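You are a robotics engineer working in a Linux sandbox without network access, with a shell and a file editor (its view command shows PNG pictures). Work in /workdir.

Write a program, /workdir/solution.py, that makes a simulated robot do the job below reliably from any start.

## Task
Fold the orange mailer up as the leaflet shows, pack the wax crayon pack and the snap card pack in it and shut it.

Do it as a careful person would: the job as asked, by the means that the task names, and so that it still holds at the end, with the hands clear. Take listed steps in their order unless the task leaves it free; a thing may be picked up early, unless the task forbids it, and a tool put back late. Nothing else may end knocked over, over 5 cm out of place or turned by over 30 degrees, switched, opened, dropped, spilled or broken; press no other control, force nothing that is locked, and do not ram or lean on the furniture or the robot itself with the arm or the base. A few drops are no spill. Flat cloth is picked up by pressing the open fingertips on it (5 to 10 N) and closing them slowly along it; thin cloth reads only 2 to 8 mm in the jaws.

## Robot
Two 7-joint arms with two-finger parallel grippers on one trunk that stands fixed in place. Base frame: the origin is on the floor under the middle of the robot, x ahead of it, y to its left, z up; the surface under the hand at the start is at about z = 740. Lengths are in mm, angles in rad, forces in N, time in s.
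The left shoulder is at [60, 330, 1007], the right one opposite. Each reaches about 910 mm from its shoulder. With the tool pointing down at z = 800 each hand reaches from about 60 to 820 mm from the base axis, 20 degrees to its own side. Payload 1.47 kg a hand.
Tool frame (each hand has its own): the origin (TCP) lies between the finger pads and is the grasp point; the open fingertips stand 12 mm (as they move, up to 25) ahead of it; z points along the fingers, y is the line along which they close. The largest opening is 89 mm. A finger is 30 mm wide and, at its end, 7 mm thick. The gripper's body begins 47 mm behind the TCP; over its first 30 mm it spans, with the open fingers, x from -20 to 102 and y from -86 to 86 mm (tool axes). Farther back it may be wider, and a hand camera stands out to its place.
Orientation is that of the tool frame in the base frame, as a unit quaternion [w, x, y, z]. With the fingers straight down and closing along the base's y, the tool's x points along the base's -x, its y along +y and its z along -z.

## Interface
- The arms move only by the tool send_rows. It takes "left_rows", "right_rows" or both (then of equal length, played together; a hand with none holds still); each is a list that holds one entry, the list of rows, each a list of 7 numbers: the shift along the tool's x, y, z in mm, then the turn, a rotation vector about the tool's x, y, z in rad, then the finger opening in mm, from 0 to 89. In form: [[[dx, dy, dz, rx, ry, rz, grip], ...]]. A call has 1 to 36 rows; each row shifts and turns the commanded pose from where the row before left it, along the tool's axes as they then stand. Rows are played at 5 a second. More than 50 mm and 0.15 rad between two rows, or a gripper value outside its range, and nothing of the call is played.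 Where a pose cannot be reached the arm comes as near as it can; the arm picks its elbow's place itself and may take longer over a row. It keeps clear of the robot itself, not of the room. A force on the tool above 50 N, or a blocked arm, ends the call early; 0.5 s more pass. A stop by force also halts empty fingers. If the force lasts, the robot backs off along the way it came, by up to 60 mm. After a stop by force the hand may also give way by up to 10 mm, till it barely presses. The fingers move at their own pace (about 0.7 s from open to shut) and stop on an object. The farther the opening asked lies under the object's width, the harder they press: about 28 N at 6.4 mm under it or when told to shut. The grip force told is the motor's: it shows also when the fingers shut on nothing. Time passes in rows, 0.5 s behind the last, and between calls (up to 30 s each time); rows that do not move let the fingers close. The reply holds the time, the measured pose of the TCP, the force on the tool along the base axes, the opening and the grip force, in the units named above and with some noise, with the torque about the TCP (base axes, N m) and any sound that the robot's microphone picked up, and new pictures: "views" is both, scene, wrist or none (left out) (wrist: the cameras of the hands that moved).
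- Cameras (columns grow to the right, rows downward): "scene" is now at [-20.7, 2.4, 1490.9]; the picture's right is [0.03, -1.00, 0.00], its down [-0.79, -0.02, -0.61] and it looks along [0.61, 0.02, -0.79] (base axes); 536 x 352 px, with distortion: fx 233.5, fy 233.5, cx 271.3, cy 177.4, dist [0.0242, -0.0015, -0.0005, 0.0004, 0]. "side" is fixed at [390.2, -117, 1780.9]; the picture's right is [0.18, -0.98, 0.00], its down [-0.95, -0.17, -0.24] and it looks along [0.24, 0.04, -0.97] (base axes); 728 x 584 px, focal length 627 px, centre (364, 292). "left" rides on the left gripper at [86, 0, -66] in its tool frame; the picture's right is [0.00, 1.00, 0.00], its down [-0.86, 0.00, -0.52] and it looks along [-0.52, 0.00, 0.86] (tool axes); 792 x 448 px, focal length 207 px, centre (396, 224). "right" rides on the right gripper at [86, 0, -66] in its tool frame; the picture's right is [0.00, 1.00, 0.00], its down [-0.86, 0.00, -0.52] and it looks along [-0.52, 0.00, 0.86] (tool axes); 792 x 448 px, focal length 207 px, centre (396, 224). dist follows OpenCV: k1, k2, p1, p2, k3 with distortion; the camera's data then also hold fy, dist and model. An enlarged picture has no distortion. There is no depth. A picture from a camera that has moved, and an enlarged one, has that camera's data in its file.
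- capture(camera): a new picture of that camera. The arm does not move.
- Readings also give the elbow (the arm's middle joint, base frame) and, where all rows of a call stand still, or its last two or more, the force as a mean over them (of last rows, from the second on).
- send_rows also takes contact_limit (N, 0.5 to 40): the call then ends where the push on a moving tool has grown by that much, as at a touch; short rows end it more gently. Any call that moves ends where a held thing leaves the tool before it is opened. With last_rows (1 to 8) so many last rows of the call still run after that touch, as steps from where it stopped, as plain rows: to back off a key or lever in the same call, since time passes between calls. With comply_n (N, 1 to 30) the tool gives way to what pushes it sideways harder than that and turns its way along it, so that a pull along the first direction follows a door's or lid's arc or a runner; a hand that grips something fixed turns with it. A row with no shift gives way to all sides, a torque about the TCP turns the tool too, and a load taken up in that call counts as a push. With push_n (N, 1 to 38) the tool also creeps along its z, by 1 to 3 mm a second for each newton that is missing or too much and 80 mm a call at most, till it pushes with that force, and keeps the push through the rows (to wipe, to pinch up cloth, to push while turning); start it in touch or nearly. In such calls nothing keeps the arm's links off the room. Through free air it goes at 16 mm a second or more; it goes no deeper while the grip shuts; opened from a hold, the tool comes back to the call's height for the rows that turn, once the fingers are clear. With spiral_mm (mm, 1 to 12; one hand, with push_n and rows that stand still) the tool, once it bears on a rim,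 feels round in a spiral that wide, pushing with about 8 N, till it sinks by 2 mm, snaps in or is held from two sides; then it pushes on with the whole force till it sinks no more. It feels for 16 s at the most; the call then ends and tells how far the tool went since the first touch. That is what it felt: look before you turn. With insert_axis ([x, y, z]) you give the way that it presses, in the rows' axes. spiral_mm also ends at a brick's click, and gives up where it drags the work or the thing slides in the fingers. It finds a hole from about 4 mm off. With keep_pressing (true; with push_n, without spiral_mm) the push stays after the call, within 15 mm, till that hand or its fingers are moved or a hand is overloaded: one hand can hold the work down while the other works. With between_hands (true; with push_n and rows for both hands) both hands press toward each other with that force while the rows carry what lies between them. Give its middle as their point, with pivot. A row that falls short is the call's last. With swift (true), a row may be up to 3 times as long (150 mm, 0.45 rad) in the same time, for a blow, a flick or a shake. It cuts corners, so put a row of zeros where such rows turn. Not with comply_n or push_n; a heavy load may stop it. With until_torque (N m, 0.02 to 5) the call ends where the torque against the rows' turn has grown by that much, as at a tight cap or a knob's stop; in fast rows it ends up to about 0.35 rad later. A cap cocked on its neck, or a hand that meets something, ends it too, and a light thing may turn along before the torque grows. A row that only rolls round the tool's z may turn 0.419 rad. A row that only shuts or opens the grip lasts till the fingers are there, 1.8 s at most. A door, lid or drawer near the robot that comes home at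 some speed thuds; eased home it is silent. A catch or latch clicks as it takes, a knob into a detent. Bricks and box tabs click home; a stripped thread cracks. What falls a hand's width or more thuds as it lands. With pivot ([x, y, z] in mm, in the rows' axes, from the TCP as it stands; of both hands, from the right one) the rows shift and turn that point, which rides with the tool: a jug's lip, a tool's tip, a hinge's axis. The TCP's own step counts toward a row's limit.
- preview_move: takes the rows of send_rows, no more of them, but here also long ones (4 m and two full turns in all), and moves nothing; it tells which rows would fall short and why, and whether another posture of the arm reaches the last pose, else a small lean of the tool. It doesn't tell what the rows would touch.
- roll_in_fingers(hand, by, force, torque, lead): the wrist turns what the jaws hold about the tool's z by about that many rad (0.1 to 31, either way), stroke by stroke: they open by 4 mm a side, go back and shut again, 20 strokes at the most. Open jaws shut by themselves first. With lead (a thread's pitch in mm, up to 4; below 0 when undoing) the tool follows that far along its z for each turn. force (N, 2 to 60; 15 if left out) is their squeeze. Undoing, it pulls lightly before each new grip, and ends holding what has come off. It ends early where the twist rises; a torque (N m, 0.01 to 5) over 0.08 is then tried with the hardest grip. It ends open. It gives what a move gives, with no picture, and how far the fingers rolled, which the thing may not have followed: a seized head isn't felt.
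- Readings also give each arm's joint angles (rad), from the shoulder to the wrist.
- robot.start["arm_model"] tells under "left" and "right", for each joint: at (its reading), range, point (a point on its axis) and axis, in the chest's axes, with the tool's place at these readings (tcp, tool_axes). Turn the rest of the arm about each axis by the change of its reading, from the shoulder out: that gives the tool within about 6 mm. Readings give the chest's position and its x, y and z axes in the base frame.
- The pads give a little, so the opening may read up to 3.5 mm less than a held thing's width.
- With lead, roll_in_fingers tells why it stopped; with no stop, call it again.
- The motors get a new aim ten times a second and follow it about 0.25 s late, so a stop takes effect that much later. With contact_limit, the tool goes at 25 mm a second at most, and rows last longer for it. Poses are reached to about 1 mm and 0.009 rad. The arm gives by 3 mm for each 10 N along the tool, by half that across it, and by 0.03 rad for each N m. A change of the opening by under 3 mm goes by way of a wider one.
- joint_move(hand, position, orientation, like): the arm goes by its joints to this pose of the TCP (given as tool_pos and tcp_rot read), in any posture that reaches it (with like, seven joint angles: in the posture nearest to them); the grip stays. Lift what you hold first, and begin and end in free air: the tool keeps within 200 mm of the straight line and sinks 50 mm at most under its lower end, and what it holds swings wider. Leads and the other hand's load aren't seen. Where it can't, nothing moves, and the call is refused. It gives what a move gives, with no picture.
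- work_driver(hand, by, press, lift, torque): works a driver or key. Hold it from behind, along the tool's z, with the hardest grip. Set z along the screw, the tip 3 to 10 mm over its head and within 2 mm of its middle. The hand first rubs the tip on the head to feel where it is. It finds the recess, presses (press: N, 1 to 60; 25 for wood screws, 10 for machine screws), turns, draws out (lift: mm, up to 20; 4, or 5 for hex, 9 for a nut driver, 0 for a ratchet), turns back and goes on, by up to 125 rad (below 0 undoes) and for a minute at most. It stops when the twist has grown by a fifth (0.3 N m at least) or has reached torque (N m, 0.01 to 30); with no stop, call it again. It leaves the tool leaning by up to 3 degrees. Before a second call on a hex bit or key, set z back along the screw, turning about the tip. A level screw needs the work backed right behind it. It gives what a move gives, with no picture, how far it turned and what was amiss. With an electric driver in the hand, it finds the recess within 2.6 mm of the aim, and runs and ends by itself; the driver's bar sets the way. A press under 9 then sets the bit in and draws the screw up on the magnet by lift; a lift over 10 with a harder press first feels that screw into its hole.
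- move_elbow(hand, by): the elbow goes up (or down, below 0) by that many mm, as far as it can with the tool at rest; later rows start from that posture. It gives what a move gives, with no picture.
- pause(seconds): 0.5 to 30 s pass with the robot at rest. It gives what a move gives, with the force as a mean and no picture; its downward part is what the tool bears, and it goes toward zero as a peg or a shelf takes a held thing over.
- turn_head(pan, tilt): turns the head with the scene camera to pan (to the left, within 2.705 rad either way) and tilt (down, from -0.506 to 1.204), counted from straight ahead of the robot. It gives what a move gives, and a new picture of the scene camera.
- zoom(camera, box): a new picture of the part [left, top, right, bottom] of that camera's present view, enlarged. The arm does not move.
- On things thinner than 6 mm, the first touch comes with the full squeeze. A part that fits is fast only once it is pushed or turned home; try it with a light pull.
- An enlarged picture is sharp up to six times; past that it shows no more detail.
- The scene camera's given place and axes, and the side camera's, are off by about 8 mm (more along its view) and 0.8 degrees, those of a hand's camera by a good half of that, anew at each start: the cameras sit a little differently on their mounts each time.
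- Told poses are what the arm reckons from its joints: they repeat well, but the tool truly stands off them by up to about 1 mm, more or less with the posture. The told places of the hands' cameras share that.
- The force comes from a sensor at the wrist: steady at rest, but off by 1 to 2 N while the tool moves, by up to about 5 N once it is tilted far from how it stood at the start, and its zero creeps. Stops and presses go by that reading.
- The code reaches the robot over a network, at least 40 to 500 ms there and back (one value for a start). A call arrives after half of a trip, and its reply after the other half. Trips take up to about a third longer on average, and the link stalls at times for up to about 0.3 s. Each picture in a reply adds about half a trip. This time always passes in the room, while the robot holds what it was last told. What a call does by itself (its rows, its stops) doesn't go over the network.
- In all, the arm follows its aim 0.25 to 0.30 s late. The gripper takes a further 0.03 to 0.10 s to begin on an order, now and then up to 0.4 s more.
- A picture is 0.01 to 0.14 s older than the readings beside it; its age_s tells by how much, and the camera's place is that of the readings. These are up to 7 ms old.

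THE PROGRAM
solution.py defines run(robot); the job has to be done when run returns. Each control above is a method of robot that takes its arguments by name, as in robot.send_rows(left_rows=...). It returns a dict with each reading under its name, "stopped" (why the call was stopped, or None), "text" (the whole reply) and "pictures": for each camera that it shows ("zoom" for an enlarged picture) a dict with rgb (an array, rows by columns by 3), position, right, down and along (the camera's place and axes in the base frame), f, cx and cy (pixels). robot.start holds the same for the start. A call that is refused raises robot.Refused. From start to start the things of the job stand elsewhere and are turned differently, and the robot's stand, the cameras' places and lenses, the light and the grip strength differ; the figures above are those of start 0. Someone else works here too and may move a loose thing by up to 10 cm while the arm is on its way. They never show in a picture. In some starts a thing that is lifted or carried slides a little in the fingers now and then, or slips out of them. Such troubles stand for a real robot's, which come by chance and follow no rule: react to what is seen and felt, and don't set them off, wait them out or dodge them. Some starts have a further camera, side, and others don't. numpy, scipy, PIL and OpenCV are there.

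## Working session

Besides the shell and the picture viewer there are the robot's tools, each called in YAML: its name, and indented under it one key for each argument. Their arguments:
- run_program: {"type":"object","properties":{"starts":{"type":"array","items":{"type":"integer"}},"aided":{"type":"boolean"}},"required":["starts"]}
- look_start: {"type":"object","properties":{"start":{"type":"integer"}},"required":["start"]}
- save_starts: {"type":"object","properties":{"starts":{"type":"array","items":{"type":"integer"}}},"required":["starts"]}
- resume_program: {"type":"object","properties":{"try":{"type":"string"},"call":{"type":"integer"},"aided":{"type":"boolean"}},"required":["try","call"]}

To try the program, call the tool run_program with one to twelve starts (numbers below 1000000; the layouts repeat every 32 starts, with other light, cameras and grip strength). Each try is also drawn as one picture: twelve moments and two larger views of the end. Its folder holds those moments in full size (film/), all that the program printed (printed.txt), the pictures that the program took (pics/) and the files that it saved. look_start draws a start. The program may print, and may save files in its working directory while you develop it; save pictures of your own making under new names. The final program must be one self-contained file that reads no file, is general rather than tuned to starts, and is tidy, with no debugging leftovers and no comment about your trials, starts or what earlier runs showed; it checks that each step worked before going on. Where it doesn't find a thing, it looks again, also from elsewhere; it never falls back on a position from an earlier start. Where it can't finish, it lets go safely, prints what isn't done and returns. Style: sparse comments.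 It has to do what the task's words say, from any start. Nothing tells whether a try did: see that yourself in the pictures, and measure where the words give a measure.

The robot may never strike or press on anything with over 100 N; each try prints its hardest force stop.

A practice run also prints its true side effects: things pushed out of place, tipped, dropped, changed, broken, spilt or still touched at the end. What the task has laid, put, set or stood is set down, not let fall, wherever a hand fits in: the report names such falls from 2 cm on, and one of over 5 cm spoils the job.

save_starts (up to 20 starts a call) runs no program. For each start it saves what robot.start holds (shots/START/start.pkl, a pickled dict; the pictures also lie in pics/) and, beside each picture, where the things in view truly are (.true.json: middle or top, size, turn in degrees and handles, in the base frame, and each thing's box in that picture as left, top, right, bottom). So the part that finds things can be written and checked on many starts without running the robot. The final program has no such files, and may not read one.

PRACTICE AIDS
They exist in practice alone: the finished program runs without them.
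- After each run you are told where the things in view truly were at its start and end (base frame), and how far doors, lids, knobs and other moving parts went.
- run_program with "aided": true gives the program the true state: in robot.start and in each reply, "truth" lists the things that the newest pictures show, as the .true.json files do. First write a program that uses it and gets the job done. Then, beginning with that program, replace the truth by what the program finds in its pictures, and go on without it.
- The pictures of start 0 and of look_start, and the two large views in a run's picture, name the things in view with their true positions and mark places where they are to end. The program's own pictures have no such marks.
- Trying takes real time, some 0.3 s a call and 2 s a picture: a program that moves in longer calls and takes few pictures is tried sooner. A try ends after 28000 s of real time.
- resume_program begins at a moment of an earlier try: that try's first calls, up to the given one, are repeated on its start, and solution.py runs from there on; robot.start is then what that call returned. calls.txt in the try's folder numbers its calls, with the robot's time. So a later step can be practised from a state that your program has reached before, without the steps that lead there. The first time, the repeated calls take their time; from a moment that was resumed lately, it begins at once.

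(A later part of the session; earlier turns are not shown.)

run_program:
  starts: [0,3,4,14,20,21,24]
  aided: true

```text
start 0: the program ran to its end; ended at 623 s after 314 calls; force stops 0; side effects: none; picture: runs/040_start0/film.png
truly, at the start (base frame, mm): orange mailer middle [547.0, 40.0, 741.0], turned -108.0 degrees; wax crayon pack middle [614.0, 295.0, 749.0], turned 163.0 degrees; orange mailer inside top [551.0, 39.0, 743.0], turned -108.0 degrees; snap card pack middle [696.0, -403.0, 749.0], turned 177.0 degrees; orange mailer right inner wall middle [486.0, -144.0, 741.0], turned to 0.0 degrees (shut 90.0, open 0.0); orange mailer right wall top middle [497.0, -112.0, 741.0], turned to 0.0 degrees (shut 90.0, open 0.0); orange mailer right outer wall middle [508.0, -79.0, 741.0], turned to -0.0 degrees (shut 90.0, open 0.0); orange mailer right front ear middle [429.0, -42.0, 741.0], turned to -0.0 degrees (shut 90.0, open 0.0); orange mailer right back ear middle [593.0, -96.0, 741.0], turned to 0.0 degrees (shut 90.0, open 0.0); orange mailer left front ear middle [501.0, 176.0, 741.0], turned to -0.0 degrees (shut 90.0, open 0.0); orange mailer front wall middle [464.0, 68.0, 741.0], turned to 0.0 degrees (shut 90.0, open 0.0); orange mailer left outer wall middle [586.0, 159.0, 741.0], turned to -0.0 degrees (shut 90.0, open 0.0); orange mailer left wall top middle [597.0, 192.0, 741.0], turned to 0.0 degrees (shut 90.0, open 0.0); orange mailer right lid wing middle [680.0, -115.0, 741.0], turned to 0.0 degrees (shut 90.0, open 0.0); orange mailer left inner wall middle [608.0, 224.0, 741.0], turned to 0.0 degrees (shut 90.0, open 0.0); orange mailer back wall middle [631.0, 12.0, 741.0], turned to -0.0 degrees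 (shut 90.0, open 0.0)
truly, at the end (base frame, mm): orange mailer middle [486.0, -3.0, 741.0], turned -89.0 degrees; wax crayon pack middle [485.0, -3.0, 771.0], turned 91.0 degrees; orange mailer inside top [490.0, -3.0, 743.0], turned -89.0 degrees; snap card pack middle [486.0, -5.0, 752.0], turned -180.0 degrees; orange mailer right wall top middle [487.0, -93.0, 805.0], turned to 88.8 degrees (shut 90.0, open 0.0); orange mailer left wall top middle [485.0, 88.0, 804.0], turned to 91.9 degrees (shut 90.0, open 0.0); orange mailer right outer wall middle [487.0, -96.0, 773.0], turned to 89.6 degrees (shut 90.0, open 0.0); orange mailer right back ear middle [518.0, -92.0, 771.0], turned to 89.5 degrees (shut 90.0, open 0.0); orange mailer right lid wing middle [488.0, -85.0, 779.0], turned to 89.0 degrees (shut 90.0, open 0.0); orange mailer left outer wall middle [485.0, 91.0, 773.0], turned to 89.6 degrees (shut 90.0, open 0.0); orange mailer right inner wall middle [487.0, -89.0, 774.0], turned to 90.5 degrees (shut 90.0, open 0.0); orange mailer left back ear middle [516.0, 88.0, 771.0], turned to 89.5 degrees (shut 90.0, open 0.0); orange mailer left lid wing middle [487.0, 80.0, 779.0], turned to 89.0 degrees (shut 90.0, open 0.0); orange mailer right front ear middle [455.0, -93.0, 772.0], turned to 89.5 degrees (shut 90.0, open 0.0); orange mailer left inner wall middle [485.0, 84.0, 773.0], turned to 87.5 degrees (shut 90.0, open 0.0); orange mailer left front ear middle [453.0, 87.0, 772.0], turned to 89.5 degrees (shut 90.0, open 0.0)
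truly, parts that move: orange mailer right inner wall turns from 90 (shut) to 0 (open) degrees: 0 at the start, 0 to 110.1 on the way, 90.5 at the end; orange mailer right wall top turns from 90 (shut) to 0 (open) degrees: 0 at the start, 0 to 99 on the way, 88.8 at the end; orange mailer right outer wall turns from 90 (shut) to 0 (open) degrees: -0 at the start, -1 to 90.4 on the way, 89.6 at the end; orange mailer right front ear turns from 90 (shut) to 0 (open) degrees: -0 at the start, -36.3 to 155.5 on the way, 89.5 at the end; orange mailer right back ear turns from 90 (shut) to 0 (open) degrees: 0 at the start, -62.8 to 155.8 on the way, 89.5 at the end; orange mailer left front ear turns from 90 (shut) to 0 (open) degrees: -0 at the start, -36.3 to 158.1 on the way, 89.5 at the end; orange mailer front wall turns from 90 (shut) to 0 (open) degrees: 0 at the start, 0 to 148.9 on the way, 89.8 at the end; orange mailer left outer wall turns from 90 (shut) to 0 (open) degrees: -0 at the start, -0 to 90.4 on the way, 89.6 at the end
The mailer is folded, packed and shut.

start 3: the program ran to its end; ended at 189 s after 118 calls; force stops 0; side effects: none; picture: runs/040_start3/film.png
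truly, at the start (base frame, mm): orange mailer middle [602.0, 76.0, 741.0], turned 70.0 degrees; wax crayon pack middle [543.0, 352.0, 749.0], turned -143.0 degrees; orange mailer inside top [598.0, 77.0, 743.0], turned 70.0 degrees; snap card pack middle [508.0, -317.0, 749.0], turned -172.0 degrees; orange mailer left inner wall middle [537.0, -107.0, 741.0], turned to 0.0 degrees (shut 90.0, open 0.0); orange mailer left wall top middle [548.0, -75.0, 741.0], turned to 0.0 degrees (shut 90.0, open 0.0); orange mailer lid middle [438.0, 135.0, 741.0], turned to -0.0 degrees (shut 90.0, open 0.0); orange mailer left outer wall middle [560.0, -42.0, 741.0], turned to -0.0 degrees (shut 90.0, open 0.0); orange mailer right lid wing middle [473.0, 234.0, 741.0], turned to 0.0 degrees (shut 90.0, open 0.0); orange mailer tuck flap middle [360.0, 162.0, 741.0], turned to -0.0 degrees (shut 90.0, open 0.0); orange mailer left back ear middle [482.0, -3.0, 741.0], turned to 0.0 degrees (shut 90.0, open 0.0); orange mailer back wall middle [519.0, 106.0, 741.0], turned to -0.0 degrees (shut 90.0, open 0.0); orange mailer right back ear middle [559.0, 213.0, 741.0], turned to 0.0 degrees (shut 90.0, open 0.0); orange mailer left front ear middle [645.0, -62.0, 741.0], turned to -0.0 degrees (shut 90.0, open 0.0); orange mailer left lid wing middle [402.0, 36.0, 741.0], turned to 0.0 degrees (shut 90.0, open 0.0); orange mailer right outer wall middle [644.0, 194.0, 741.0], turned to -0.0 degrees (shut 90.0, open 0.0)
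truly, at the end (base frame, mm): orange mailer middle [390.0, -36.0, 741.0], turned 0.0 degrees; wax crayon pack middle [543.0, 352.0, 749.0], turned -143.0 degrees; orange mailer inside top [390.0, -32.0, 743.0], turned 0.0 degrees; snap card pack middle [590.0, -410.0, 749.0], turned 179.0 degrees; orange mailer tuck flap middle [389.0, 221.0, 742.0], turned to -0.0 degrees (shut 90.0, open 0.0); orange mailer lid middle [389.0, 138.0, 742.0], turned to -0.0 degrees (shut 90.0, open 0.0); orange mailer right lid wing middle [495.0, 139.0, 742.0], turned to 0.1 degrees (shut 90.0, open 0.0); orange mailer front wall middle [390.0, -124.0, 742.0], turned to 0.0 degrees (shut 90.0, open 0.0); orange mailer right front ear middle [505.0, -123.0, 742.0], turned to 0.0 degrees (shut 90.0, open 0.0); orange mailer left front ear middle [280.0, -123.0, 757.0], turned to 36.8 degrees (shut 90.0, open 0.0); orange mailer left lid wing middle [284.0, 138.0, 742.0], turned to 0.0 degrees (shut 90.0, open 0.0); orange mailer back wall middle [390.0, 52.0, 742.0], turned to 0.0 degrees (shut 90.0, open 0.0); orange mailer right back ear middle [505.0, 51.0, 742.0], turned to 0.2 degrees (shut 90.0, open 0.0); orange mailer right outer wall middle [515.0, -36.0, 742.0], turned to 0.0 degrees (shut 90.0, open 0.0); orange mailer left back ear middle [275.0, 50.0, 742.0], turned to 0.0 degrees (shut 90.0, open 0.0); orange mailer right wall top middle [550.0, -36.0, 742.0], turned to 0.0 degrees (shut 90.0, open 0.0)
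truly, parts that move: orange mailer left inner wall turns from 90 (shut) to 0 (open) degrees: 0 at the start, 0 to 0 on the way, 0 at the end; orange mailer left wall top turns from 90 (shut) to 0 (open) degrees: 0 at the start, 0 to 0 on the way, 0 at the end; orange mailer lid turns from 90 (shut) to 0 (open) degrees: -0 at the start, -0.1 to -0 on the way, -0 at the end; orange mailer left outer wall turns from 90 (shut) to 0 (open) degrees: -0 at the start, -0.5 to -0 on the way, -0.4 at the end; orange mailer right lid wing turns from 90 (shut) to 0 (open) degrees: 0 at the start, 0 to 0.1 on the way, 0.1 at the end; orange mailer tuck flap turns from 90 (shut) to 0 (open) degrees: -0 at the start, -0 to -0 on the way, -0 at the end; orange mailer left back ear turns from 90 (shut) to 0 (open) degrees: 0 at the start, 0 to 0 on the way, 0 at the end; orange mailer back wall turns from 90 (shut) to 0 (open) degrees: -0 at the start, -0 to 0.1 on the way, 0 at the end
Stopped: failed to fold up the front wall. Not done: fold up the walls, fold in the ears, roll in the side walls, pack both packs, shut the lid.

start 4: the program ran to its end; ended at 189 s after 117 calls; force stops 0; side effects: none; picture: runs/040_start4/film.png
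truly, at the start (base frame, mm): orange mailer middle [426.0, -2.0, 741.0], turned -115.0 degrees; wax crayon pack middle [523.0, 321.0, 749.0], turned -63.0 degrees; orange mailer inside top [430.0, -4.0, 743.0], turned -115.0 degrees; snap card pack middle [560.0, -361.0, 749.0], turned 35.0 degrees; orange mailer left inner wall middle [508.0, 174.0, 741.0], turned to 0.0 degrees (shut 90.0, open 0.0); orange mailer left wall top middle [493.0, 143.0, 741.0], turned to 0.0 degrees (shut 90.0, open 0.0); orange mailer left outer wall middle [479.0, 111.0, 741.0], turned to -0.0 degrees (shut 90.0, open 0.0); orange mailer left back ear middle [553.0, 65.0, 741.0], turned to 0.0 degrees (shut 90.0, open 0.0); orange mailer left front ear middle [396.0, 138.0, 741.0], turned to -0.0 degrees (shut 90.0, open 0.0); orange mailer right back ear middle [456.0, -143.0, 741.0], turned to 0.0 degrees (shut 90.0, open 0.0); orange mailer right wall top middle [359.0, -147.0, 741.0], turned to 0.0 degrees (shut 90.0, open 0.0); orange mailer right outer wall middle [373.0, -116.0, 741.0], turned to -0.0 degrees (shut 90.0, open 0.0); orange mailer right inner wall middle [344.0, -179.0, 741.0], turned to 0.0 degrees (shut 90.0, open 0.0); orange mailer right lid wing middle [540.0, -172.0, 741.0], turned to 0.0 degrees (shut 90.0, open 0.0); orange mailer left lid wing middle [629.0, 19.0, 741.0], turned to 0.0 degrees (shut 90.0, open 0.0); orange mailer back wall middle [506.0, -40.0, 741.0], turned to -0.0 degrees (shut 90.0, open 0.0)
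truly, at the end (base frame, mm): orange mailer middle [392.0, 38.0, 742.0], turned -179.0 degrees; wax crayon pack middle [591.0, 410.0, 749.0], turned 0.0 degrees; orange mailer inside top [392.0, 34.0, 743.0], turned -179.0 degrees; snap card pack middle [560.0, -361.0, 749.0], turned 35.0 degrees; orange mailer tuck flap middle [396.0, -219.0, 742.0], turned to -0.0 degrees (shut 90.0, open 0.0); orange mailer lid middle [395.0, -137.0, 742.0], turned to -0.0 degrees (shut 90.0, open 0.0); orange mailer front wall middle [390.0, 126.0, 742.0], turned to 0.0 degrees (shut 90.0, open 0.0); orange mailer left lid wing middle [500.0, -135.0, 742.0], turned to 0.1 degrees (shut 90.0, open 0.0); orange mailer left front ear middle [505.0, 126.0, 742.0], turned to 0.1 degrees (shut 90.0, open 0.0); orange mailer right front ear middle [281.0, 123.0, 758.0], turned to 39.9 degrees (shut 90.0, open 0.0); orange mailer right lid wing middle [289.0, -139.0, 742.0], turned to 0.0 degrees (shut 90.0, open 0.0); orange mailer back wall middle [393.0, -50.0, 742.0], turned to 0.0 degrees (shut 90.0, open 0.0); orange mailer left back ear middle [508.0, -47.0, 742.0], turned to 0.1 degrees (shut 90.0, open 0.0); orange mailer left outer wall middle [517.0, 40.0, 742.0], turned to -0.0 degrees (shut 90.0, open 0.0); orange mailer left wall top middle [552.0, 40.0, 741.0], turned to 0.0 degrees (shut 90.0, open 0.0); orange mailer right back ear middle [278.0, -51.0, 742.0], turned to 0.0 degrees (shut 90.0, open 0.0)
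truly, parts that move: orange mailer left inner wall turns from 90 (shut) to 0 (open) degrees: 0 at the start, 0 to 0 on the way, 0 at the end; orange mailer left wall top turns from 90 (shut) to 0 (open) degrees: 0 at the start, 0 to 0 on the way, 0 at the end; orange mailer left outer wall turns from 90 (shut) to 0 (open) degrees: -0 at the start, -0 to 0.1 on the way, -0 at the end; orange mailer left back ear turns from 90 (shut) to 0 (open) degrees: 0 at the start, 0 to 0.1 on the way, 0.1 at the end; orange mailer left front ear turns from 90 (shut) to 0 (open) degrees: -0 at the start, -0 to 0.1 on the way, 0.1 at the end; orange mailer right back ear turns from 90 (shut) to 0 (open) degrees: 0 at the start, 0 to 0 on the way, 0 at the end; orange mailer right wall top turns from 90 (shut) to 0 (open) degrees: 0 at the start, 0 to 0 on the way, 0 at the end; orange mailer right outer wall turns from 90 (shut) to 0 (open) degrees: -0 at the start, -0.8 to -0 on the way, -0.7 at the end
Stopped: failed to fold up the front wall. Not done: fold up the walls, fold in the ears, roll in the side walls, pack both packs, shut the lid.

start 14: the program ran to its end; ended at 338 s after 189 calls; force stops 0; side effects: none; picture: runs/040_start14/film.png
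truly, at the start (base frame, mm): orange mailer middle [572.0, 85.0, 741.0], turned -89.0 degrees; wax crayon pack middle [723.0, 440.0, 749.0], turned -125.0 degrees; orange mailer inside top [576.0, 85.0, 743.0], turned -89.0 degrees; snap card pack middle [698.0, -98.0, 749.0], turned 90.0 degrees; orange mailer right front ear middle [487.0, -31.0, 741.0], turned to -0.0 degrees (shut 90.0, open 0.0); orange mailer right inner wall middle [575.0, -109.0, 741.0], turned to 0.0 degrees (shut 90.0, open 0.0); orange mailer right wall top middle [574.0, -74.0, 741.0], turned to 0.0 degrees (shut 90.0, open 0.0); orange mailer right outer wall middle [574.0, -40.0, 741.0], turned to -0.0 degrees (shut 90.0, open 0.0); orange mailer front wall middle [484.0, 84.0, 741.0], turned to 0.0 degrees (shut 90.0, open 0.0); orange mailer right back ear middle [660.0, -28.0, 741.0], turned to 0.0 degrees (shut 90.0, open 0.0); orange mailer back wall middle [660.0, 87.0, 741.0], turned to -0.0 degrees (shut 90.0, open 0.0); orange mailer right lid wing middle [748.0, -17.0, 741.0], turned to 0.0 degrees (shut 90.0, open 0.0); orange mailer left front ear middle [483.0, 199.0, 741.0], turned to -0.0 degrees (shut 90.0, open 0.0); orange mailer left outer wall middle [570.0, 210.0, 741.0], turned to -0.0 degrees (shut 90.0, open 0.0); orange mailer lid middle [746.0, 88.0, 741.0], turned to -0.0 degrees (shut 90.0, open 0.0); orange mailer left back ear middle [657.0, 202.0, 741.0], turned to 0.0 degrees (shut 90.0, open 0.0)
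truly, at the end (base frame, mm): orange mailer middle [416.0, -11.0, 741.0], turned -90.0 degrees; wax crayon pack middle [723.0, 440.0, 749.0], turned -125.0 degrees; orange mailer inside top [420.0, -11.0, 743.0], turned -90.0 degrees; snap card pack middle [590.0, -410.0, 749.0], turned 0.0 degrees; orange mailer left inner wall middle [416.0, 113.0, 810.0], turned to 63.2 degrees (shut 90.0, open 0.0); orange mailer left wall top middle [416.0, 133.0, 784.0], turned to 30.1 degrees (shut 90.0, open 0.0); orange mailer right lid wing middle [545.0, -117.0, 823.0], turned to 1.0 degrees (shut 90.0, open 0.0); orange mailer right inner wall middle [414.0, -205.0, 742.0], turned to -0.0 degrees (shut 90.0, open 0.0); orange mailer right wall top middle [415.0, -171.0, 742.0], turned to 0.0 degrees (shut 90.0, open 0.0); orange mailer left lid wing middle [546.0, 94.0, 823.0], turned to 1.0 degrees (shut 90.0, open 0.0); orange mailer right back ear middle [459.0, -104.0, 779.0], turned to 83.4 degrees (shut 90.0, open 0.0); orange mailer right outer wall middle [415.0, -136.0, 742.0], turned to 0.0 degrees (shut 90.0, open 0.0); orange mailer left outer wall middle [416.0, 107.0, 761.0], turned to 39.0 degrees (shut 90.0, open 0.0); orange mailer right front ear middle [382.0, -100.0, 773.0], turned to 90.5 degrees (shut 90.0, open 0.0); orange mailer left back ear middle [460.0, 81.0, 779.0], turned to 85.0 degrees (shut 90.0, open 0.0); orange mailer left front ear middle [383.0, 79.0, 773.0], turned to 91.0 degrees (shut 90.0, open 0.0)
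truly, parts that move: orange mailer right front ear turns from 90 (shut) to 0 (open) degrees: -0 at the start, -26.5 to 159.4 on the way, 90.5 at the end; orange mailer right inner wall turns from 90 (shut) to 0 (open) degrees: 0 at the start, -0.2 to 0 on the way, -0 at the end; orange mailer right wall top turns from 90 (shut) to 0 (open) degrees: 0 at the start, -0.2 to 0 on the way, 0 at the end; orange mailer right outer wall turns from 90 (shut) to 0 (open) degrees: -0 at the start, -0 to 0.6 on the way, 0 at the end; orange mailer front wall turns from 90 (shut) to 0 (open) degrees: 0 at the start, 0 to 146 on the way, 87 at the end; orange mailer right back ear turns from 90 (shut) to 0 (open) degrees: 0 at the start, -12.9 to 147 on the way, 83.4 at the end; orange mailer back wall turns from 90 (shut) to 0 (open) degrees: -0 at the start, -0 to 141.1 on the way, 68.8 at the end; orange mailer right lid wing turns from 90 (shut) to 0 (open) degrees: 0 at the start, 0 to 5.3 on the way, 1 at the end
roll in the side walls: stopped in row 5 (left hand): the held thing left the tool; the commanded pose is now the measured one
Stopped: failed to roll in the side walls. Not done: roll in the side walls, pack both packs, shut the lid.

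start 20: the program ran to its end; ended at 411 s after 203 calls; force stops 0; side effects: none; picture: runs/040_start20/film.png
truly, at the start (base frame, mm): orange mailer middle [576.0, 120.0, 741.0], turned 32.0 degrees; wax crayon pack middle [664.0, 316.0, 749.0], turned 6.0 degrees; orange mailer inside top [574.0, 123.0, 743.0], turned 32.0 degrees; snap card pack middle [576.0, -232.0, 749.0], turned 30.0 degrees; orange mailer tuck flap middle [440.0, 339.0, 741.0], turned to -0.0 degrees (shut 90.0, open 0.0)
truly, at the end (base frame, mm): orange mailer middle [367.0, 1.0, 741.0], turned -91.0 degrees; wax crayon pack middle [650.0, 410.0, 749.0], turned 0.0 degrees; orange mailer inside top [371.0, 1.0, 743.0], turned -91.0 degrees; snap card pack middle [593.0, -412.0, 749.0], turned -1.0 degrees; orange mailer right lid wing middle [473.0, -106.0, 838.0], turned to 1.2 degrees (shut 90.0, open 0.0); orange mailer left lid wing middle [478.0, 104.0, 838.0], turned to 1.1 degrees (shut 90.0, open 0.0); orange mailer left inner wall middle [370.0, 116.0, 820.0], turned to 30.6 degrees (shut 90.0, open 0.0); orange mailer left wall top middle [371.0, 136.0, 793.0], turned to 49.3 degrees (shut 90.0, open 0.0); orange mailer right inner wall middle [363.0, -193.0, 742.0], turned to -0.0 degrees (shut 90.0, open 0.0); orange mailer right wall top middle [364.0, -158.0, 742.0], turned to 0.1 degrees (shut 90.0, open 0.0); orange mailer left outer wall middle [370.0, 115.0, 765.0], turned to 49.0 degrees (shut 90.0, open 0.0); orange mailer left back ear middle [405.0, 92.0, 775.0], turned to 86.8 degrees (shut 90.0, open 0.0); orange mailer right back ear middle [401.0, -90.0, 775.0], turned to 87.8 degrees (shut 90.0, open 0.0); orange mailer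 right outer wall middle [364.0, -124.0, 742.0], turned to 0.4 degrees (shut 90.0, open 0.0); orange mailer left front ear middle [337.0, 92.0, 773.0], turned to 89.4 degrees (shut 90.0, open 0.0); orange mailer right front ear middle [332.0, -88.0, 773.0], turned to 89.8 degrees (shut 90.0, open 0.0)
truly, parts that move: orange mailer tuck flap turns from 90 (shut) to 0 (open) degrees: -0 at the start, -0 to -0 on the way, -0 at the end; orange mailer left lid wing turns from 90 (shut) to 0 (open) degrees: 0 at the start, 0 to 4.8 on the way, 1.1 at the end; orange mailer lid turns from 90 (shut) to 0 (open) degrees: -0 at the start, -88.4 to 1.3 on the way, -45.7 at the end; orange mailer left back ear turns from 90 (shut) to 0 (open) degrees: 0 at the start, -46.3 to 151 on the way, 86.8 at the end; orange mailer back wall turns from 90 (shut) to 0 (open) degrees: -0 at the start, -0 to 151.5 on the way, 82.7 at the end; orange mailer right lid wing turns from 90 (shut) to 0 (open) degrees: 0 at the start, 0 to 2.6 on the way, 1.2 at the end; orange mailer left outer wall turns from 90 (shut) to 0 (open) degrees: -0 at the start, -0.9 to 88.8 on the way, 49 at the end; orange mailer left wall top turns from 90 (shut) to 0 (open) degrees: 0 at the start, 0 to 92.8 on the way, 49.3 at the end
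roll in the side walls: stopped in row 6 (left hand): the held thing left the tool; the commanded pose is now the measured one
Stopped: failed to roll in the side walls. Not done: roll in the side walls, pack both packs, shut the lid.

start 21: the program ran to its end; ended at 349 s after 201 calls; force stops 0; side effects: none; picture: runs/040_start21/film.png
truly, at the start (base frame, mm): orange mailer middle [663.0, 182.0, 741.0], turned 109.0 degrees; wax crayon pack middle [510.0, 526.0, 749.0], turned -161.0 degrees; orange mailer inside top [659.0, 180.0, 743.0], turned 109.0 degrees; snap card pack middle [584.0, -147.0, 749.0], turned -88.0 degrees; orange mailer right back ear middle [544.0, 262.0, 741.0], turned to 0.0 degrees (shut 90.0, open 0.0); orange mailer right lid wing middle [463.0, 224.0, 741.0], turned to 0.0 degrees (shut 90.0, open 0.0); orange mailer right inner wall middle [600.0, 365.0, 741.0], turned to 0.0 degrees (shut 90.0, open 0.0); orange mailer right wall top middle [611.0, 333.0, 741.0], turned to 0.0 degrees (shut 90.0, open 0.0); orange mailer right outer wall middle [622.0, 300.0, 741.0], turned to -0.0 degrees (shut 90.0, open 0.0); orange mailer back wall middle [580.0, 153.0, 741.0], turned to -0.0 degrees (shut 90.0, open 0.0); orange mailer lid middle [498.0, 125.0, 741.0], turned to -0.0 degrees (shut 90.0, open 0.0); orange mailer right front ear middle [708.0, 319.0, 741.0], turned to -0.0 degrees (shut 90.0, open 0.0); orange mailer tuck flap middle [420.0, 98.0, 741.0], turned to -0.0 degrees (shut 90.0, open 0.0); orange mailer front wall middle [746.0, 210.0, 741.0], turned to 0.0 degrees (shut 90.0, open 0.0); orange mailer left lid wing middle [532.0, 25.0, 741.0], turned to 0.0 degrees (shut 90.0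, open 0.0); orange mailer left back ear middle [619.0, 45.0, 741.0], turned to 0.0 degrees (shut 90.0, open 0.0)
truly, at the end (base frame, mm): orange mailer middle [416.0, 5.0, 741.0], turned -90.0 degrees; wax crayon pack middle [510.0, 526.0, 749.0], turned -161.0 degrees; orange mailer inside top [420.0, 5.0, 743.0], turned -90.0 degrees; snap card pack middle [593.0, -411.0, 749.0], turned -180.0 degrees; orange mailer left wall top middle [417.0, 139.0, 793.0], turned to 30.5 degrees (shut 90.0, open 0.0); orange mailer left inner wall middle [417.0, 114.0, 815.0], turned to 63.1 degrees (shut 90.0, open 0.0); orange mailer left lid wing middle [544.0, 109.0, 825.0], turned to 1.1 degrees (shut 90.0, open 0.0); orange mailer right inner wall middle [415.0, -189.0, 742.0], turned to -0.0 degrees (shut 90.0, open 0.0); orange mailer right lid wing middle [543.0, -101.0, 825.0], turned to 1.1 degrees (shut 90.0, open 0.0); orange mailer left outer wall middle [417.0, 118.0, 766.0], turned to 50.2 degrees (shut 90.0, open 0.0); orange mailer right wall top middle [415.0, -155.0, 742.0], turned to 0.0 degrees (shut 90.0, open 0.0); orange mailer left back ear middle [460.0, 96.0, 778.0], turned to 85.4 degrees (shut 90.0, open 0.0); orange mailer right back ear middle [458.0, -88.0, 778.0], turned to 84.6 degrees (shut 90.0, open 0.0); orange mailer left front ear middle [383.0, 95.0, 773.0], turned to 89.6 degrees (shut 90.0, open 0.0); orange mailer right outer wall middle [415.0, -120.0, 742.0], turned to 0.3 degrees (shut 90.0, open 0.0); orange mailer right front ear middle [382.0, -85.0, 773.0], turned to 89.4 degrees (shut 90.0, open 0.0)
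truly, parts that move: orange mailer right back ear turns from 90 (shut) to 0 (open) degrees: 0 at the start, -21.5 to 149.2 on the way, 84.6 at the end; orange mailer right lid wing turns from 90 (shut) to 0 (open) degrees: 0 at the start, 0 to 4.5 on the way, 1.1 at the end; orange mailer right inner wall turns from 90 (shut) to 0 (open) degrees: 0 at the start, 0 to 0 on the way, -0 at the end; orange mailer right wall top turns from 90 (shut) to 0 (open) degrees: 0 at the start, 0 to 0.1 on the way, 0 at the end; orange mailer right outer wall turns from 90 (shut) to 0 (open) degrees: -0 at the start, -5.6 to 0.5 on the way, 0.3 at the end; orange mailer back wall turns from 90 (shut) to 0 (open) degrees: -0 at the start, -0 to 144.4 on the way, 70.4 at the end; orange mailer lid turns from 90 (shut) to 0 (open) degrees: -0 at the start, -82.8 to 2.5 on the way, -45.5 at the end; orange mailer right front ear turns from 90 (shut) to 0 (open) degrees: -0 at the start, -25.8 to 157.2 on the way, 89.4 at the end
Stopped: failed to roll in the side walls. Not done: roll in the side walls, pack both packs, shut the lid.

start 24: the program ran to its end; ended at 37 s after 24 calls; force stops 0; side effects: none; picture: runs/040_start24/film.png
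truly, at the start (base frame, mm): orange mailer middle [677.0, 116.0, 741.0], turned 92.0 degrees; wax crayon pack middle [714.0, 483.0, 749.0], turned 83.0 degrees; orange mailer inside top [673.0, 116.0, 743.0], turned 92.0 degrees; snap card pack middle [845.0, -157.0, 749.0], turned 58.0 degrees; orange mailer right lid wing middle [499.0, 216.0, 741.0], turned to 0.0 degrees (shut 90.0, open 0.0); orange mailer right back ear middle [587.0, 229.0, 741.0], turned to -0.0 degrees (shut 90.0, open 0.0); orange mailer right inner wall middle [671.0, 310.0, 741.0], turned to 0.0 degrees (shut 90.0, open 0.0); orange mailer right wall top middle [672.0, 276.0, 741.0], turned to 0.0 degrees (shut 90.0, open 0.0); orange mailer right outer wall middle [673.0, 241.0, 741.0], turned to -0.0 degrees (shut 90.0, open 0.0); orange mailer lid middle [502.0, 111.0, 741.0], turned to -0.0 degrees (shut 90.0, open 0.0); orange mailer tuck flap middle [420.0, 109.0, 741.0], turned to -0.0 degrees (shut 90.0, open 0.0); orange mailer back wall middle [589.0, 114.0, 741.0], turned to -0.0 degrees (shut 90.0, open 0.0); orange mailer right front ear middle [760.0, 233.0, 741.0], turned to -0.0 degrees (shut 90.0, open 0.0)
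truly, at the end (base frame, mm): orange mailer middle [677.0, 116.0, 741.0], turned 92.0 degrees; wax crayon pack middle [714.0, 483.0, 749.0], turned 83.0 degrees; orange mailer inside top [673.0, 116.0, 743.0], turned 92.0 degrees; snap card pack middle [924.0, -138.0, 749.0], turned 65.0 degrees; orange mailer right wall top middle [672.0, 276.0, 741.0], turned to 0.0 degrees (shut 90.0, open 0.0); orange mailer right inner wall middle [671.0, 310.0, 741.0], turned to 0.0 degrees (shut 90.0, open 0.0); orange mailer right outer wall middle [673.0, 241.0, 741.0], turned to -0.0 degrees (shut 90.0, open 0.0); orange mailer right front ear middle [760.0, 233.0, 741.0], turned to -0.0 degrees (shut 90.0, open 0.0); orange mailer right back ear middle [587.0, 229.0, 741.0], turned to -0.0 degrees (shut 90.0, open 0.0); orange mailer front wall middle [764.0, 118.0, 741.0], turned to 0.0 degrees (shut 90.0, open 0.0); orange mailer right lid wing middle [499.0, 216.0, 741.0], turned to 0.0 degrees (shut 90.0, open 0.0); orange mailer back wall middle [589.0, 114.0, 741.0], turned to -0.0 degrees (shut 90.0, open 0.0); orange mailer left inner wall middle [682.0, -78.0, 741.0], turned to 0.0 degrees (shut 90.0, open 0.0); orange mailer left wall top middle [681.0, -44.0, 741.0], turned to 0.0 degrees (shut 90.0, open 0.0); orange mailer lid middle [502.0, 111.0, 741.0], turned to -0.0 degrees (shut 90.0, open 0.0); orange mailer left outer wall middle [680.0, -9.0, 741.0], turned to -0.0 degrees (shut 90.0, open 0.0)
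truly, parts that move: orange mailer right lid wing turns from 90 (shut) to 0 (open) degrees: 0 at the start, 0 to 0 on the way, 0 at the end; orange mailer right back ear turns from 90 (shut) to 0 (open) degrees: -0 at the start, -0 to -0 on the way, -0 at the end; orange mailer right inner wall turns from 90 (shut) to 0 (open) degrees: 0 at the start, 0 to 0 on the way, 0 at the end; orange mailer right wall top turns from 90 (shut) to 0 (open) degrees: 0 at the start, 0 to 0 on the way, 0 at the end; orange mailer right outer wall turns from 90 (shut) to 0 (open) degrees: -0 at the start, -0 to -0 on the way, -0 at the end; orange mailer lid turns from 90 (shut) to 0 (open) degrees: -0 at the start, -0 to -0 on the way, -0 at the end; orange mailer tuck flap turns from 90 (shut) to 0 (open) degrees: -0 at the start, -0 to -0 on the way, -0 at the end; orange mailer back wall turns from 90 (shut) to 0 (open) degrees: -0 at the start, -0 to -0 on the way, -0 at the end
move the snap card pack aside: a pose is out of reach
Stopped: the snap card pack can't be moved out of the way. Not done: fold up the walls, fold in the ears, roll in the side walls, pack both packs, shut the lid.
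```

```bash
cd /workdir; for s in 0 14; do echo == $s; grep -v "^ pack\|^ glance\|^hold\|^e160" runs/040_start$s/log.txt | cut -c1-190; done
```

```text
== 0
 blank [547.3 40.3 251.7] 0.001 [1.2 -0.9 2.5 -0.3 0.2 -0.3] [-1.2 -1.5 4. -0.2 -0.3 0.2]
 blank [547.5 40.7 251.4] 0.001 [0.8 -0.5 2.9 -0.3 0.2 -0. ] [0.4 -2.6 4.2 -0.2 -0.5 0.4]
edge 360.0
park wax crayon pack [615.3 294.4 -17.6 0. ] [590. 410. 740.] 0
grasp c19 L[-262 -16 4] F[0 0 0] o52.1 | 547,40,741 y-108 t0 | 
 look [547.4 40.1 251.4] 0.000 err [0.4 0.1 -0.6] 
MARK move the wax crayon pack aside call 28 t=46 547,40,741 y-108 t0 | 
stroke 35 [(-149.5, -74.5), (149.5, 74.5)] 0 0
down c35 L[-157 -83 0] F[0 -2 4] e2 R[157 83 1] F[1 -1 2] e2 | 547,40,741 y-108 t0 | 
moved [430. 40.] -180 c37 L[-149 -74 0] F[-2 0 3] R[150 76 0] F[0 0 0] | 431,39,742 y-179 t0 | 
 look [429.1 39.6 -179.1] 0.000 err [0.1 0.6 -0.1] 
MARK slide the mailer into place call 42 t=78 429,39,742 y-179 t0 | 
lifted c50 L[-32 -132 13] F[0 1 0] | 430,39,741 y-179 t0 | FW=25
aim 154 reached 147 c53 L[-31 -24 25] F[-3 -7 11] e5 | 431,39,741 y-179 t0 | FW=146 LFE=-25 RFE=-25
aim 158 reached 149 c55 L[-31 -23 24] F[-2 -7 12] e6 | 431,39,741 y-179 t0 | LFE=-28 RFE=-28
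aim 160 reached 150 c57 L[-31 -22 23] F[-2 -8 13] e6 | 431,39,741 y-179 t0 | FW=148 LFE=-33 RFE=-33
aim 160 reached 151 c59 L[-31 -22 23] F[-2 -7 12] e5 | 431,39,741 y-179 t0 | 
aim 159 reached 151 c61 L[-31 -22 23] F[-1 -7 11] e5 | 431,38,741 y-179 t0 | LFE=-36 RFE=-36
 look [428. 37.3 -179.1] 0.000 err [-1. 0.3 -0.1] 
MARK fold up the front wall call 67 t=127 429,37,741 y-179 t0 | FW=89 LFE=-18 RFE=-18
lifted c75 R[-20 165 28] F[0 1 0] | 439,43,741 y-169 t0 | BW=37
aim 161 reached 148 c79 R[-21 27 24] F[-8 16 17] e9 | 439,44,741 y-169 t0 | BW=145 LBE=-22 RBE=-22 lid=-76
aim 169 reached 156 c81 R[-21 24 20] F[-8 14 17] e8 | 439,44,741 y-169 t0 | BW=153 LBE=-52 RBE=-52 lid=-86
aim 170 reached 158 c83 R[-20 23 18] F[-7 12 15] e7 | 439,44,741 y-169 t0 | BW=156 LBE=-62 RBE=-62 lid=-88
aim 169 reached 159 c85 R[-20 23 18] F[-6 11 12] e6 | 439,44,741 y-169 t0 | 
aim 167 reached 159 c87 R[-20 23 19] F[-5 10 10] e5 | 439,44,741 y-169 t0 | 
 look [435.6 42.9 -169.3] 0.000 err [-0.4 -1.1 -0.3] 
MARK fold up the back wall call 94 t=185 436,44,741 y-169 t0 | BW=86 LBE=-35 RBE=-35 lid=-48
pinch c100 L[-30 -57 38] F[0 0 0] o2.9 | 435,46,742 y-169 t0 | 
 look [455. 0.7 -90. ] 0.000 err [1. -0.3 -0. ] 
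MARK slide the mailer into place call 107 t=207 454,1,741 y-90 t0 | BW=83
 look [454.3 1.4 -89.9] 0.000 err [0.3 -0.6 0.1] 
MARK fold in the ears call 128 t=253 454,2,742 y-90 t0 | RBE=90
 look [455. 1.4 -90.1] 0.000 err [1. -0.6 -0.1] LFE=86(91)
MARK fold in the ears call 148 t=300 454,2,741 y-90 t0 | LBE=89
pinch c154 R[-30 -57 38] F[0 0 0] o2.9 | 449,2,742 y-91 t0 | FW=90
 look [367.4 0.3 -90.3] 0.000 err [0.4 -0.7 -0.3] LFE=85(91)
MARK slide the mailer into place call 161 t=323 367,1,741 y-90 t0 | 
nudged c172 L[56 215 134] F[0 0 0] | 367,1,741 y-90 t0 | BW=88 lid=-43
open c174 L[126 -14 89] F[0 0 0] o47.3 | 367,1,741 y-90 t0 | LI=4 LO=82 LT=5
g30 c176 L[81 -14 21] F[-1 0 1] o30.0 | 367,1,741 y-90 t0 | LI=55 LO=90 LT=99
g0 c177 L[91 -15 29] F[3 1 -5] e3 o9.1 | 367,2,742 y-90 t1 | LI=110 LT=70
down c178 L[91 -15 27] F[9 -7 19] e8 o9.1 | 367,2,741 y-90 t0 | 
SOUND 179 heard: click, click
down c179 L[91 -14 26] F[12 -11 27] e10 o9.6 | 368,2,741 y-90 t0 | LI=100 LT=80
top c181 L[87 -15 65] F[4 -7 21] e8 | 368,2,741 y-90 t0 | LI=87 LT=93
 look [368.1 0.7 -90.5] 0.000 err [1.1 -0.3 -0.5] 
MARK roll in the side walls call 187 t=382 367,1,741 y-90 t0 | 
open c195 R[126 -15 89] F[1 0 0] o48.5 | 367,1,741 y-90 t0 | RI=4 RO=81 RT=5
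g30 c197 R[81 -15 22] F[-1 0 1] o30.7 | 368,1,741 y-90 t0 | RI=56 RO=90 RT=99
g0 c198 R[90 -15 30] F[-2 -1 -6] o9.1 | 368,-1,743 y-91 t1 | RI=110 RT=70
down c199 R[90 -15 27] F[6 -9 18] e8 o9.1 | 368,-1,741 y-90 t0 | 
down c200 R[90 -14 27] F[9 -12 28] e12 o9.1 | 368,0,741 y-90 t0 | 
SOUND 201 heard: click, click
down c201 R[90 -14 25] F[10 -11 33] e14 o9.6 | 368,0,741 y-90 t0 | RI=100 RT=80
top c203 R[86 -14 66] F[2 -7 18] e9 | 368,0,741 y-90 t0 | RI=91 RT=89
 look [367.8 0.5 -90.3] 0.000 err [0.8 -0.5 -0.3] 
MARK roll in the side walls call 209 t=428 367,1,741 y-90 t0 | 
pinch c215 R[-30 -57 38] F[-1 0 1] o2.9 | 367,1,742 y-90 t0 | 
 look [483. -1.9 -90.7] 0.000 err [2. -0.9 0.3] 
MARK slide the mailer into place call 222 t=453 481,-1,741 y-91 t0 | 
grasp c234 R[397 218 8] F[0 0 0] o55.9 | 481,-1,741 y-91 t0 | 
put c240 R[0 4 12] F[0 0 0] o63.1 | 481,-1,741 y-91 t0 | 
 look [483. -1.4 -90.7] 0.000 err [2. -0.4 0.3] 
MARK pack the snap card pack call 247 t=491 481,-1,741 y-91 t0 | 
grasp c255 L[-413 102 4] F[0 0 0] o52.1 | 481,-1,741 y-91 t0 | 
put c261 L[1 4 27] F[0 0 0] o59.3 | 481,-1,741 y-91 t0 | 
 look [483.1 -1.2 -90.7] 0.000 err [2.1 -0.2 0.3] 
MARK pack the wax crayon pack call 268 t=523 481,-1,741 y-91 t0 | 
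pinch c275 L[-104 103 105] F[1 0 2] o2.9 R[104 102 105] F[0 -1 0] o2.9 | 482,-1,741 y-91 t0 | LW=-0
upright c282 L[-111 57 128] F[0 0 0] o2.9 R[111 57 129] F[0 0 -1] o2.9 | 482,-1,742 y-91 t0 | lid=2
folded c283 L[-80 28 130] F[3 0 0] o3.1 R[80 27 130] F[-3 0 0] o3.1 | 483,-2,742 y-91 t1 | LW=93 RW=93
lowered c284 L[-82 -10 87] F[2 1 0] o3.1 R[81 -11 87] F[-2 0 0] o3.1 | 483,-2,742 y-91 t0 | LW=89 RW=90
held c293 L[41 74 53] F[0 2 3] R[212 -51 177] F[0 0 0] o30.0 | 482,-3,741 y-91 t0 | lid=51
pinch c296 L[41 75 53] F[0 2 3] R[60 -57 162] F[0 -2 0] o2.9 | 479,-3,741 y-91 t0 | lid=48
over c301 L[42 74 53] F[1 2 3] R[49 -73 154] F[0 0 0] | 483,-2,741 y-91 t0 | TF=49 lid=51
f128 c302 L[41 76 53] F[0 3 0] R[48 -48 103] F[0 -5 3] e2 | 485,-2,741 y-90 t0 | TF=124
k1 c303 L[43 77 49] F[-1 3 5] e5 R[48 -52 96] F[0 -3 1] | 486,-2,741 y-90 t0 | TF=117 lid=54
k2 c304 L[46 78 44] F[-2 1 8] e6 R[48 -57 91] F[0 -3 -1] | 486,-2,741 y-90 t0 | TF=112 lid=58
k3 c305 L[48 80 38] F[-2 1 10] e7 R[48 -62 86] F[0 -3 -1] e2 | 486,-3,741 y-89 t0 | BW=90 TF=105 lid=65
free c307 L[-11 108 151] F[0 0 0] R[178 -82 107] F[0 0 -1] | 486,-3,741 y-89 t0 | 
top c309 L[0 -35 62] F[-1 0 3] R[-178 -83 107] F[0 -1 0] | 486,-3,741 y-89 t0 | TF=88 lid=92
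 look [485.1 -2.5 -89.6] 0.000 err [-0.9 0.5 -0.6] 
MARK shut the lid call 314 t=622 486,-3,741 y-89 t0 | 
DONE
== 14
 blank [566.6 86.6 270.9] 0.001 [2.5 2.1 -9.4 0.1 0.2 0.2] [-2.7 1.4 -1.2 0.1 0.2 0.1]
 blank [569.9 84.9 270.8] 0.001 [0.9 5.1 -7.2 0.2 0.2 0.3] [-2.1 4.2 -0.3 0.2 -0.1 0. ]
edge 408.0
park snap card pack [695.1 -97.5 91.2 0. ] [590. -410. 740.] 0
grasp c19 R[184 124 4] F[0 0 0] o55.9 | 572,85,741 y-89 t0 | 
 look [570.1 84.9 270.8] 0.000 err [-1.9 -0.1 -0.2] 
MARK move the snap card pack aside call 28 t=44 572,85,741 y-89 t0 | 
stroke 41 [(-149.5, 74.5), (149.5, -74.5)] 0 0
down c35 L[-159 82 0] F[0 -1 3] R[158 -83 0] F[1 -2 4] | 572,85,741 y-89 t0 | 
moved [478. -40.] 0 c38 L[-149 75 -1] F[0 0 0] R[150 -74 0] F[2 0 2] | 480,-40,741 y-1 t0 | 
 look [475.9 -40.3 -0.8] 0.000 err [-2.1 -1.3 0.2] 
MARK slide the mailer into place call 43 t=73 478,-39,742 y-1 t0 | 
lifted c51 R[-32 -133 13] F[0 -1 0] | 480,-40,741 y-1 t0 | FW=25
aim 154 reached 147 c54 R[-31 -23 25] F[-3 -7 10] e5 | 482,-36,741 y0 t0 | FW=142 LFE=-16 RFE=-16
aim 158 reached 149 c56 R[-31 -22 24] F[-2 -7 12] e5 | 482,-36,741 y0 t0 | LFE=-22 RFE=-22
aim 159 reached 150 c58 R[-31 -22 23] F[-3 -7 11] e5 | 482,-36,741 y0 t0 | FW=146 LFE=-25 RFE=-25
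aim 159 reached 150 c60 R[-31 -22 23] F[-2 -6 11] e5 | 482,-36,741 y0 t0 | 
aim 159 reached 151 c62 R[-31 -22 23] F[-2 -6 11] e5 | 482,-36,741 y0 t0 | 
 look [476.9 -35.9 -0.1] 0.000 err [-3.1 0.1 -0.1] 
MARK fold up the front wall call 68 t=115 480,-36,742 y0 t0 | FW=87 LFE=-12 RFE=-12
lifted c76 L[-19 169 29] F[-5 8 5] e4 | 492,-49,741 y-14 t0 | BW=35
aim 161 reached 146 c80 L[-15 30 24] F[1 15 12] e12 | 493,-61,741 y-16 t0 | BW=127 lid=-62
aim 169 reached 152 c82 L[-15 26 21] F[0 14 15] e11 | 493,-61,741 y-15 t0 | BW=136 LBE=-3 RBE=-3 lid=-74
aim 174 reached 155 c84 L[-16 25 20] F[-4 15 20] e12 | 493,-61,741 y-15 t0 | BW=140 LBE=-10 RBE=-10 lid=-79
aim 175 reached 156 c86 L[-16 25 19] F[-3 15 20] e12 | 494,-61,741 y-15 t0 | 
aim 176 reached 156 c88 L[-16 24 19] F[-3 15 20] e12 | 494,-61,741 y-15 t0 | LBE=-13 RBE=-13
 look [490. -60.4 -15.7] 0.000 err [-2. 0.6 -0.7] RBE=-11(-1)
MARK fold up the back wall call 95 t=165 492,-61,741 y-15 t0 | BW=76 LBE=-1 RBE=-1 lid=-41
pinch c101 R[-30 -57 38] F[0 0 0] o2.8 | 491,-65,742 y-16 t0 | FW=90
 look [481.3 -2.8 -90. ] 0.000 err [-1.7 -0.8 -0. ] RBE=-11(-1)
MARK slide the mailer into place call 108 t=184 483,-2,741 y-90 t0 | BW=72 FW=87
 look [482.8 -3. -89.5] 0.000 err [-1.2 -1. -0.5] RBE=90(84)
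MARK fold in the ears call 129 t=228 484,-2,741 y-89 t0 | RBE=84 RW=1
 look [483.5 -2.8 -89.7] 0.000 err [-1.5 -0.8 0.3] RBE=90(84) LFE=86(92)
MARK fold in the ears call 149 t=268 485,-2,741 y-90 t0 | LBE=85
pinch c155 R[-29 -57 38] F[1 0 0] o2.8 | 475,-2,742 y-89 t0 | FW=90
 look [412.7 -0. -90. ] 0.000 err [-1.3 -1. 0. ] RBE=90(84) LFE=86(91)
MARK slide the mailer into place call 162 t=287 414,1,741 y-90 t0 | lid=-43
nudged c173 L[56 215 134] F[0 0 0] | 415,1,741 y-90 t0 | BW=69 FW=87
open c175 L[126 -15 88] F[0 0 0] o48.1 | 415,2,741 y-90 t0 | LI=4 LO=82 LT=5
g30 c177 L[78 -13 33] F[2 -6 22] e11 o37.3 | 416,2,741 y-90 t0 | LBE=91 LI=106 LO=90 LT=33
g0 c178 L[82 -13 33] F[-12 2 0] e7 o36.3 | 415,5,741 y-90 t0 | LI=110 LT=30
down c179 L[82 -13 33] F[-5 -8 27] e15 o36.3 | 415,5,741 y-90 t0 | 
down c180 L[82 -13 33] F[-2 -11 35] e18 o36.1 | 415,5,741 y-90 t0 | 
STOP 181 stopped in row 5 (left hand): the held thing left the tool; the commanded pose is now the measured one
SNAG roll in the side walls stopped in row 5 (left hand): the held thing left the tool; the commanded pose is now the measured one
 search 0.027
 look [413.7 -11.4 -90.3] 0.000 err [-2.3 -0.4 -0.3] RBE=90(83) LT=61(30) LI=31(63) LFE=84(91)
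MARK roll in the side walls call 189 t=338 416,-11,741 y-90 t0 | LBE=85 LI=63 LO=39 LW=1
FAILED failed to roll in the side walls
```

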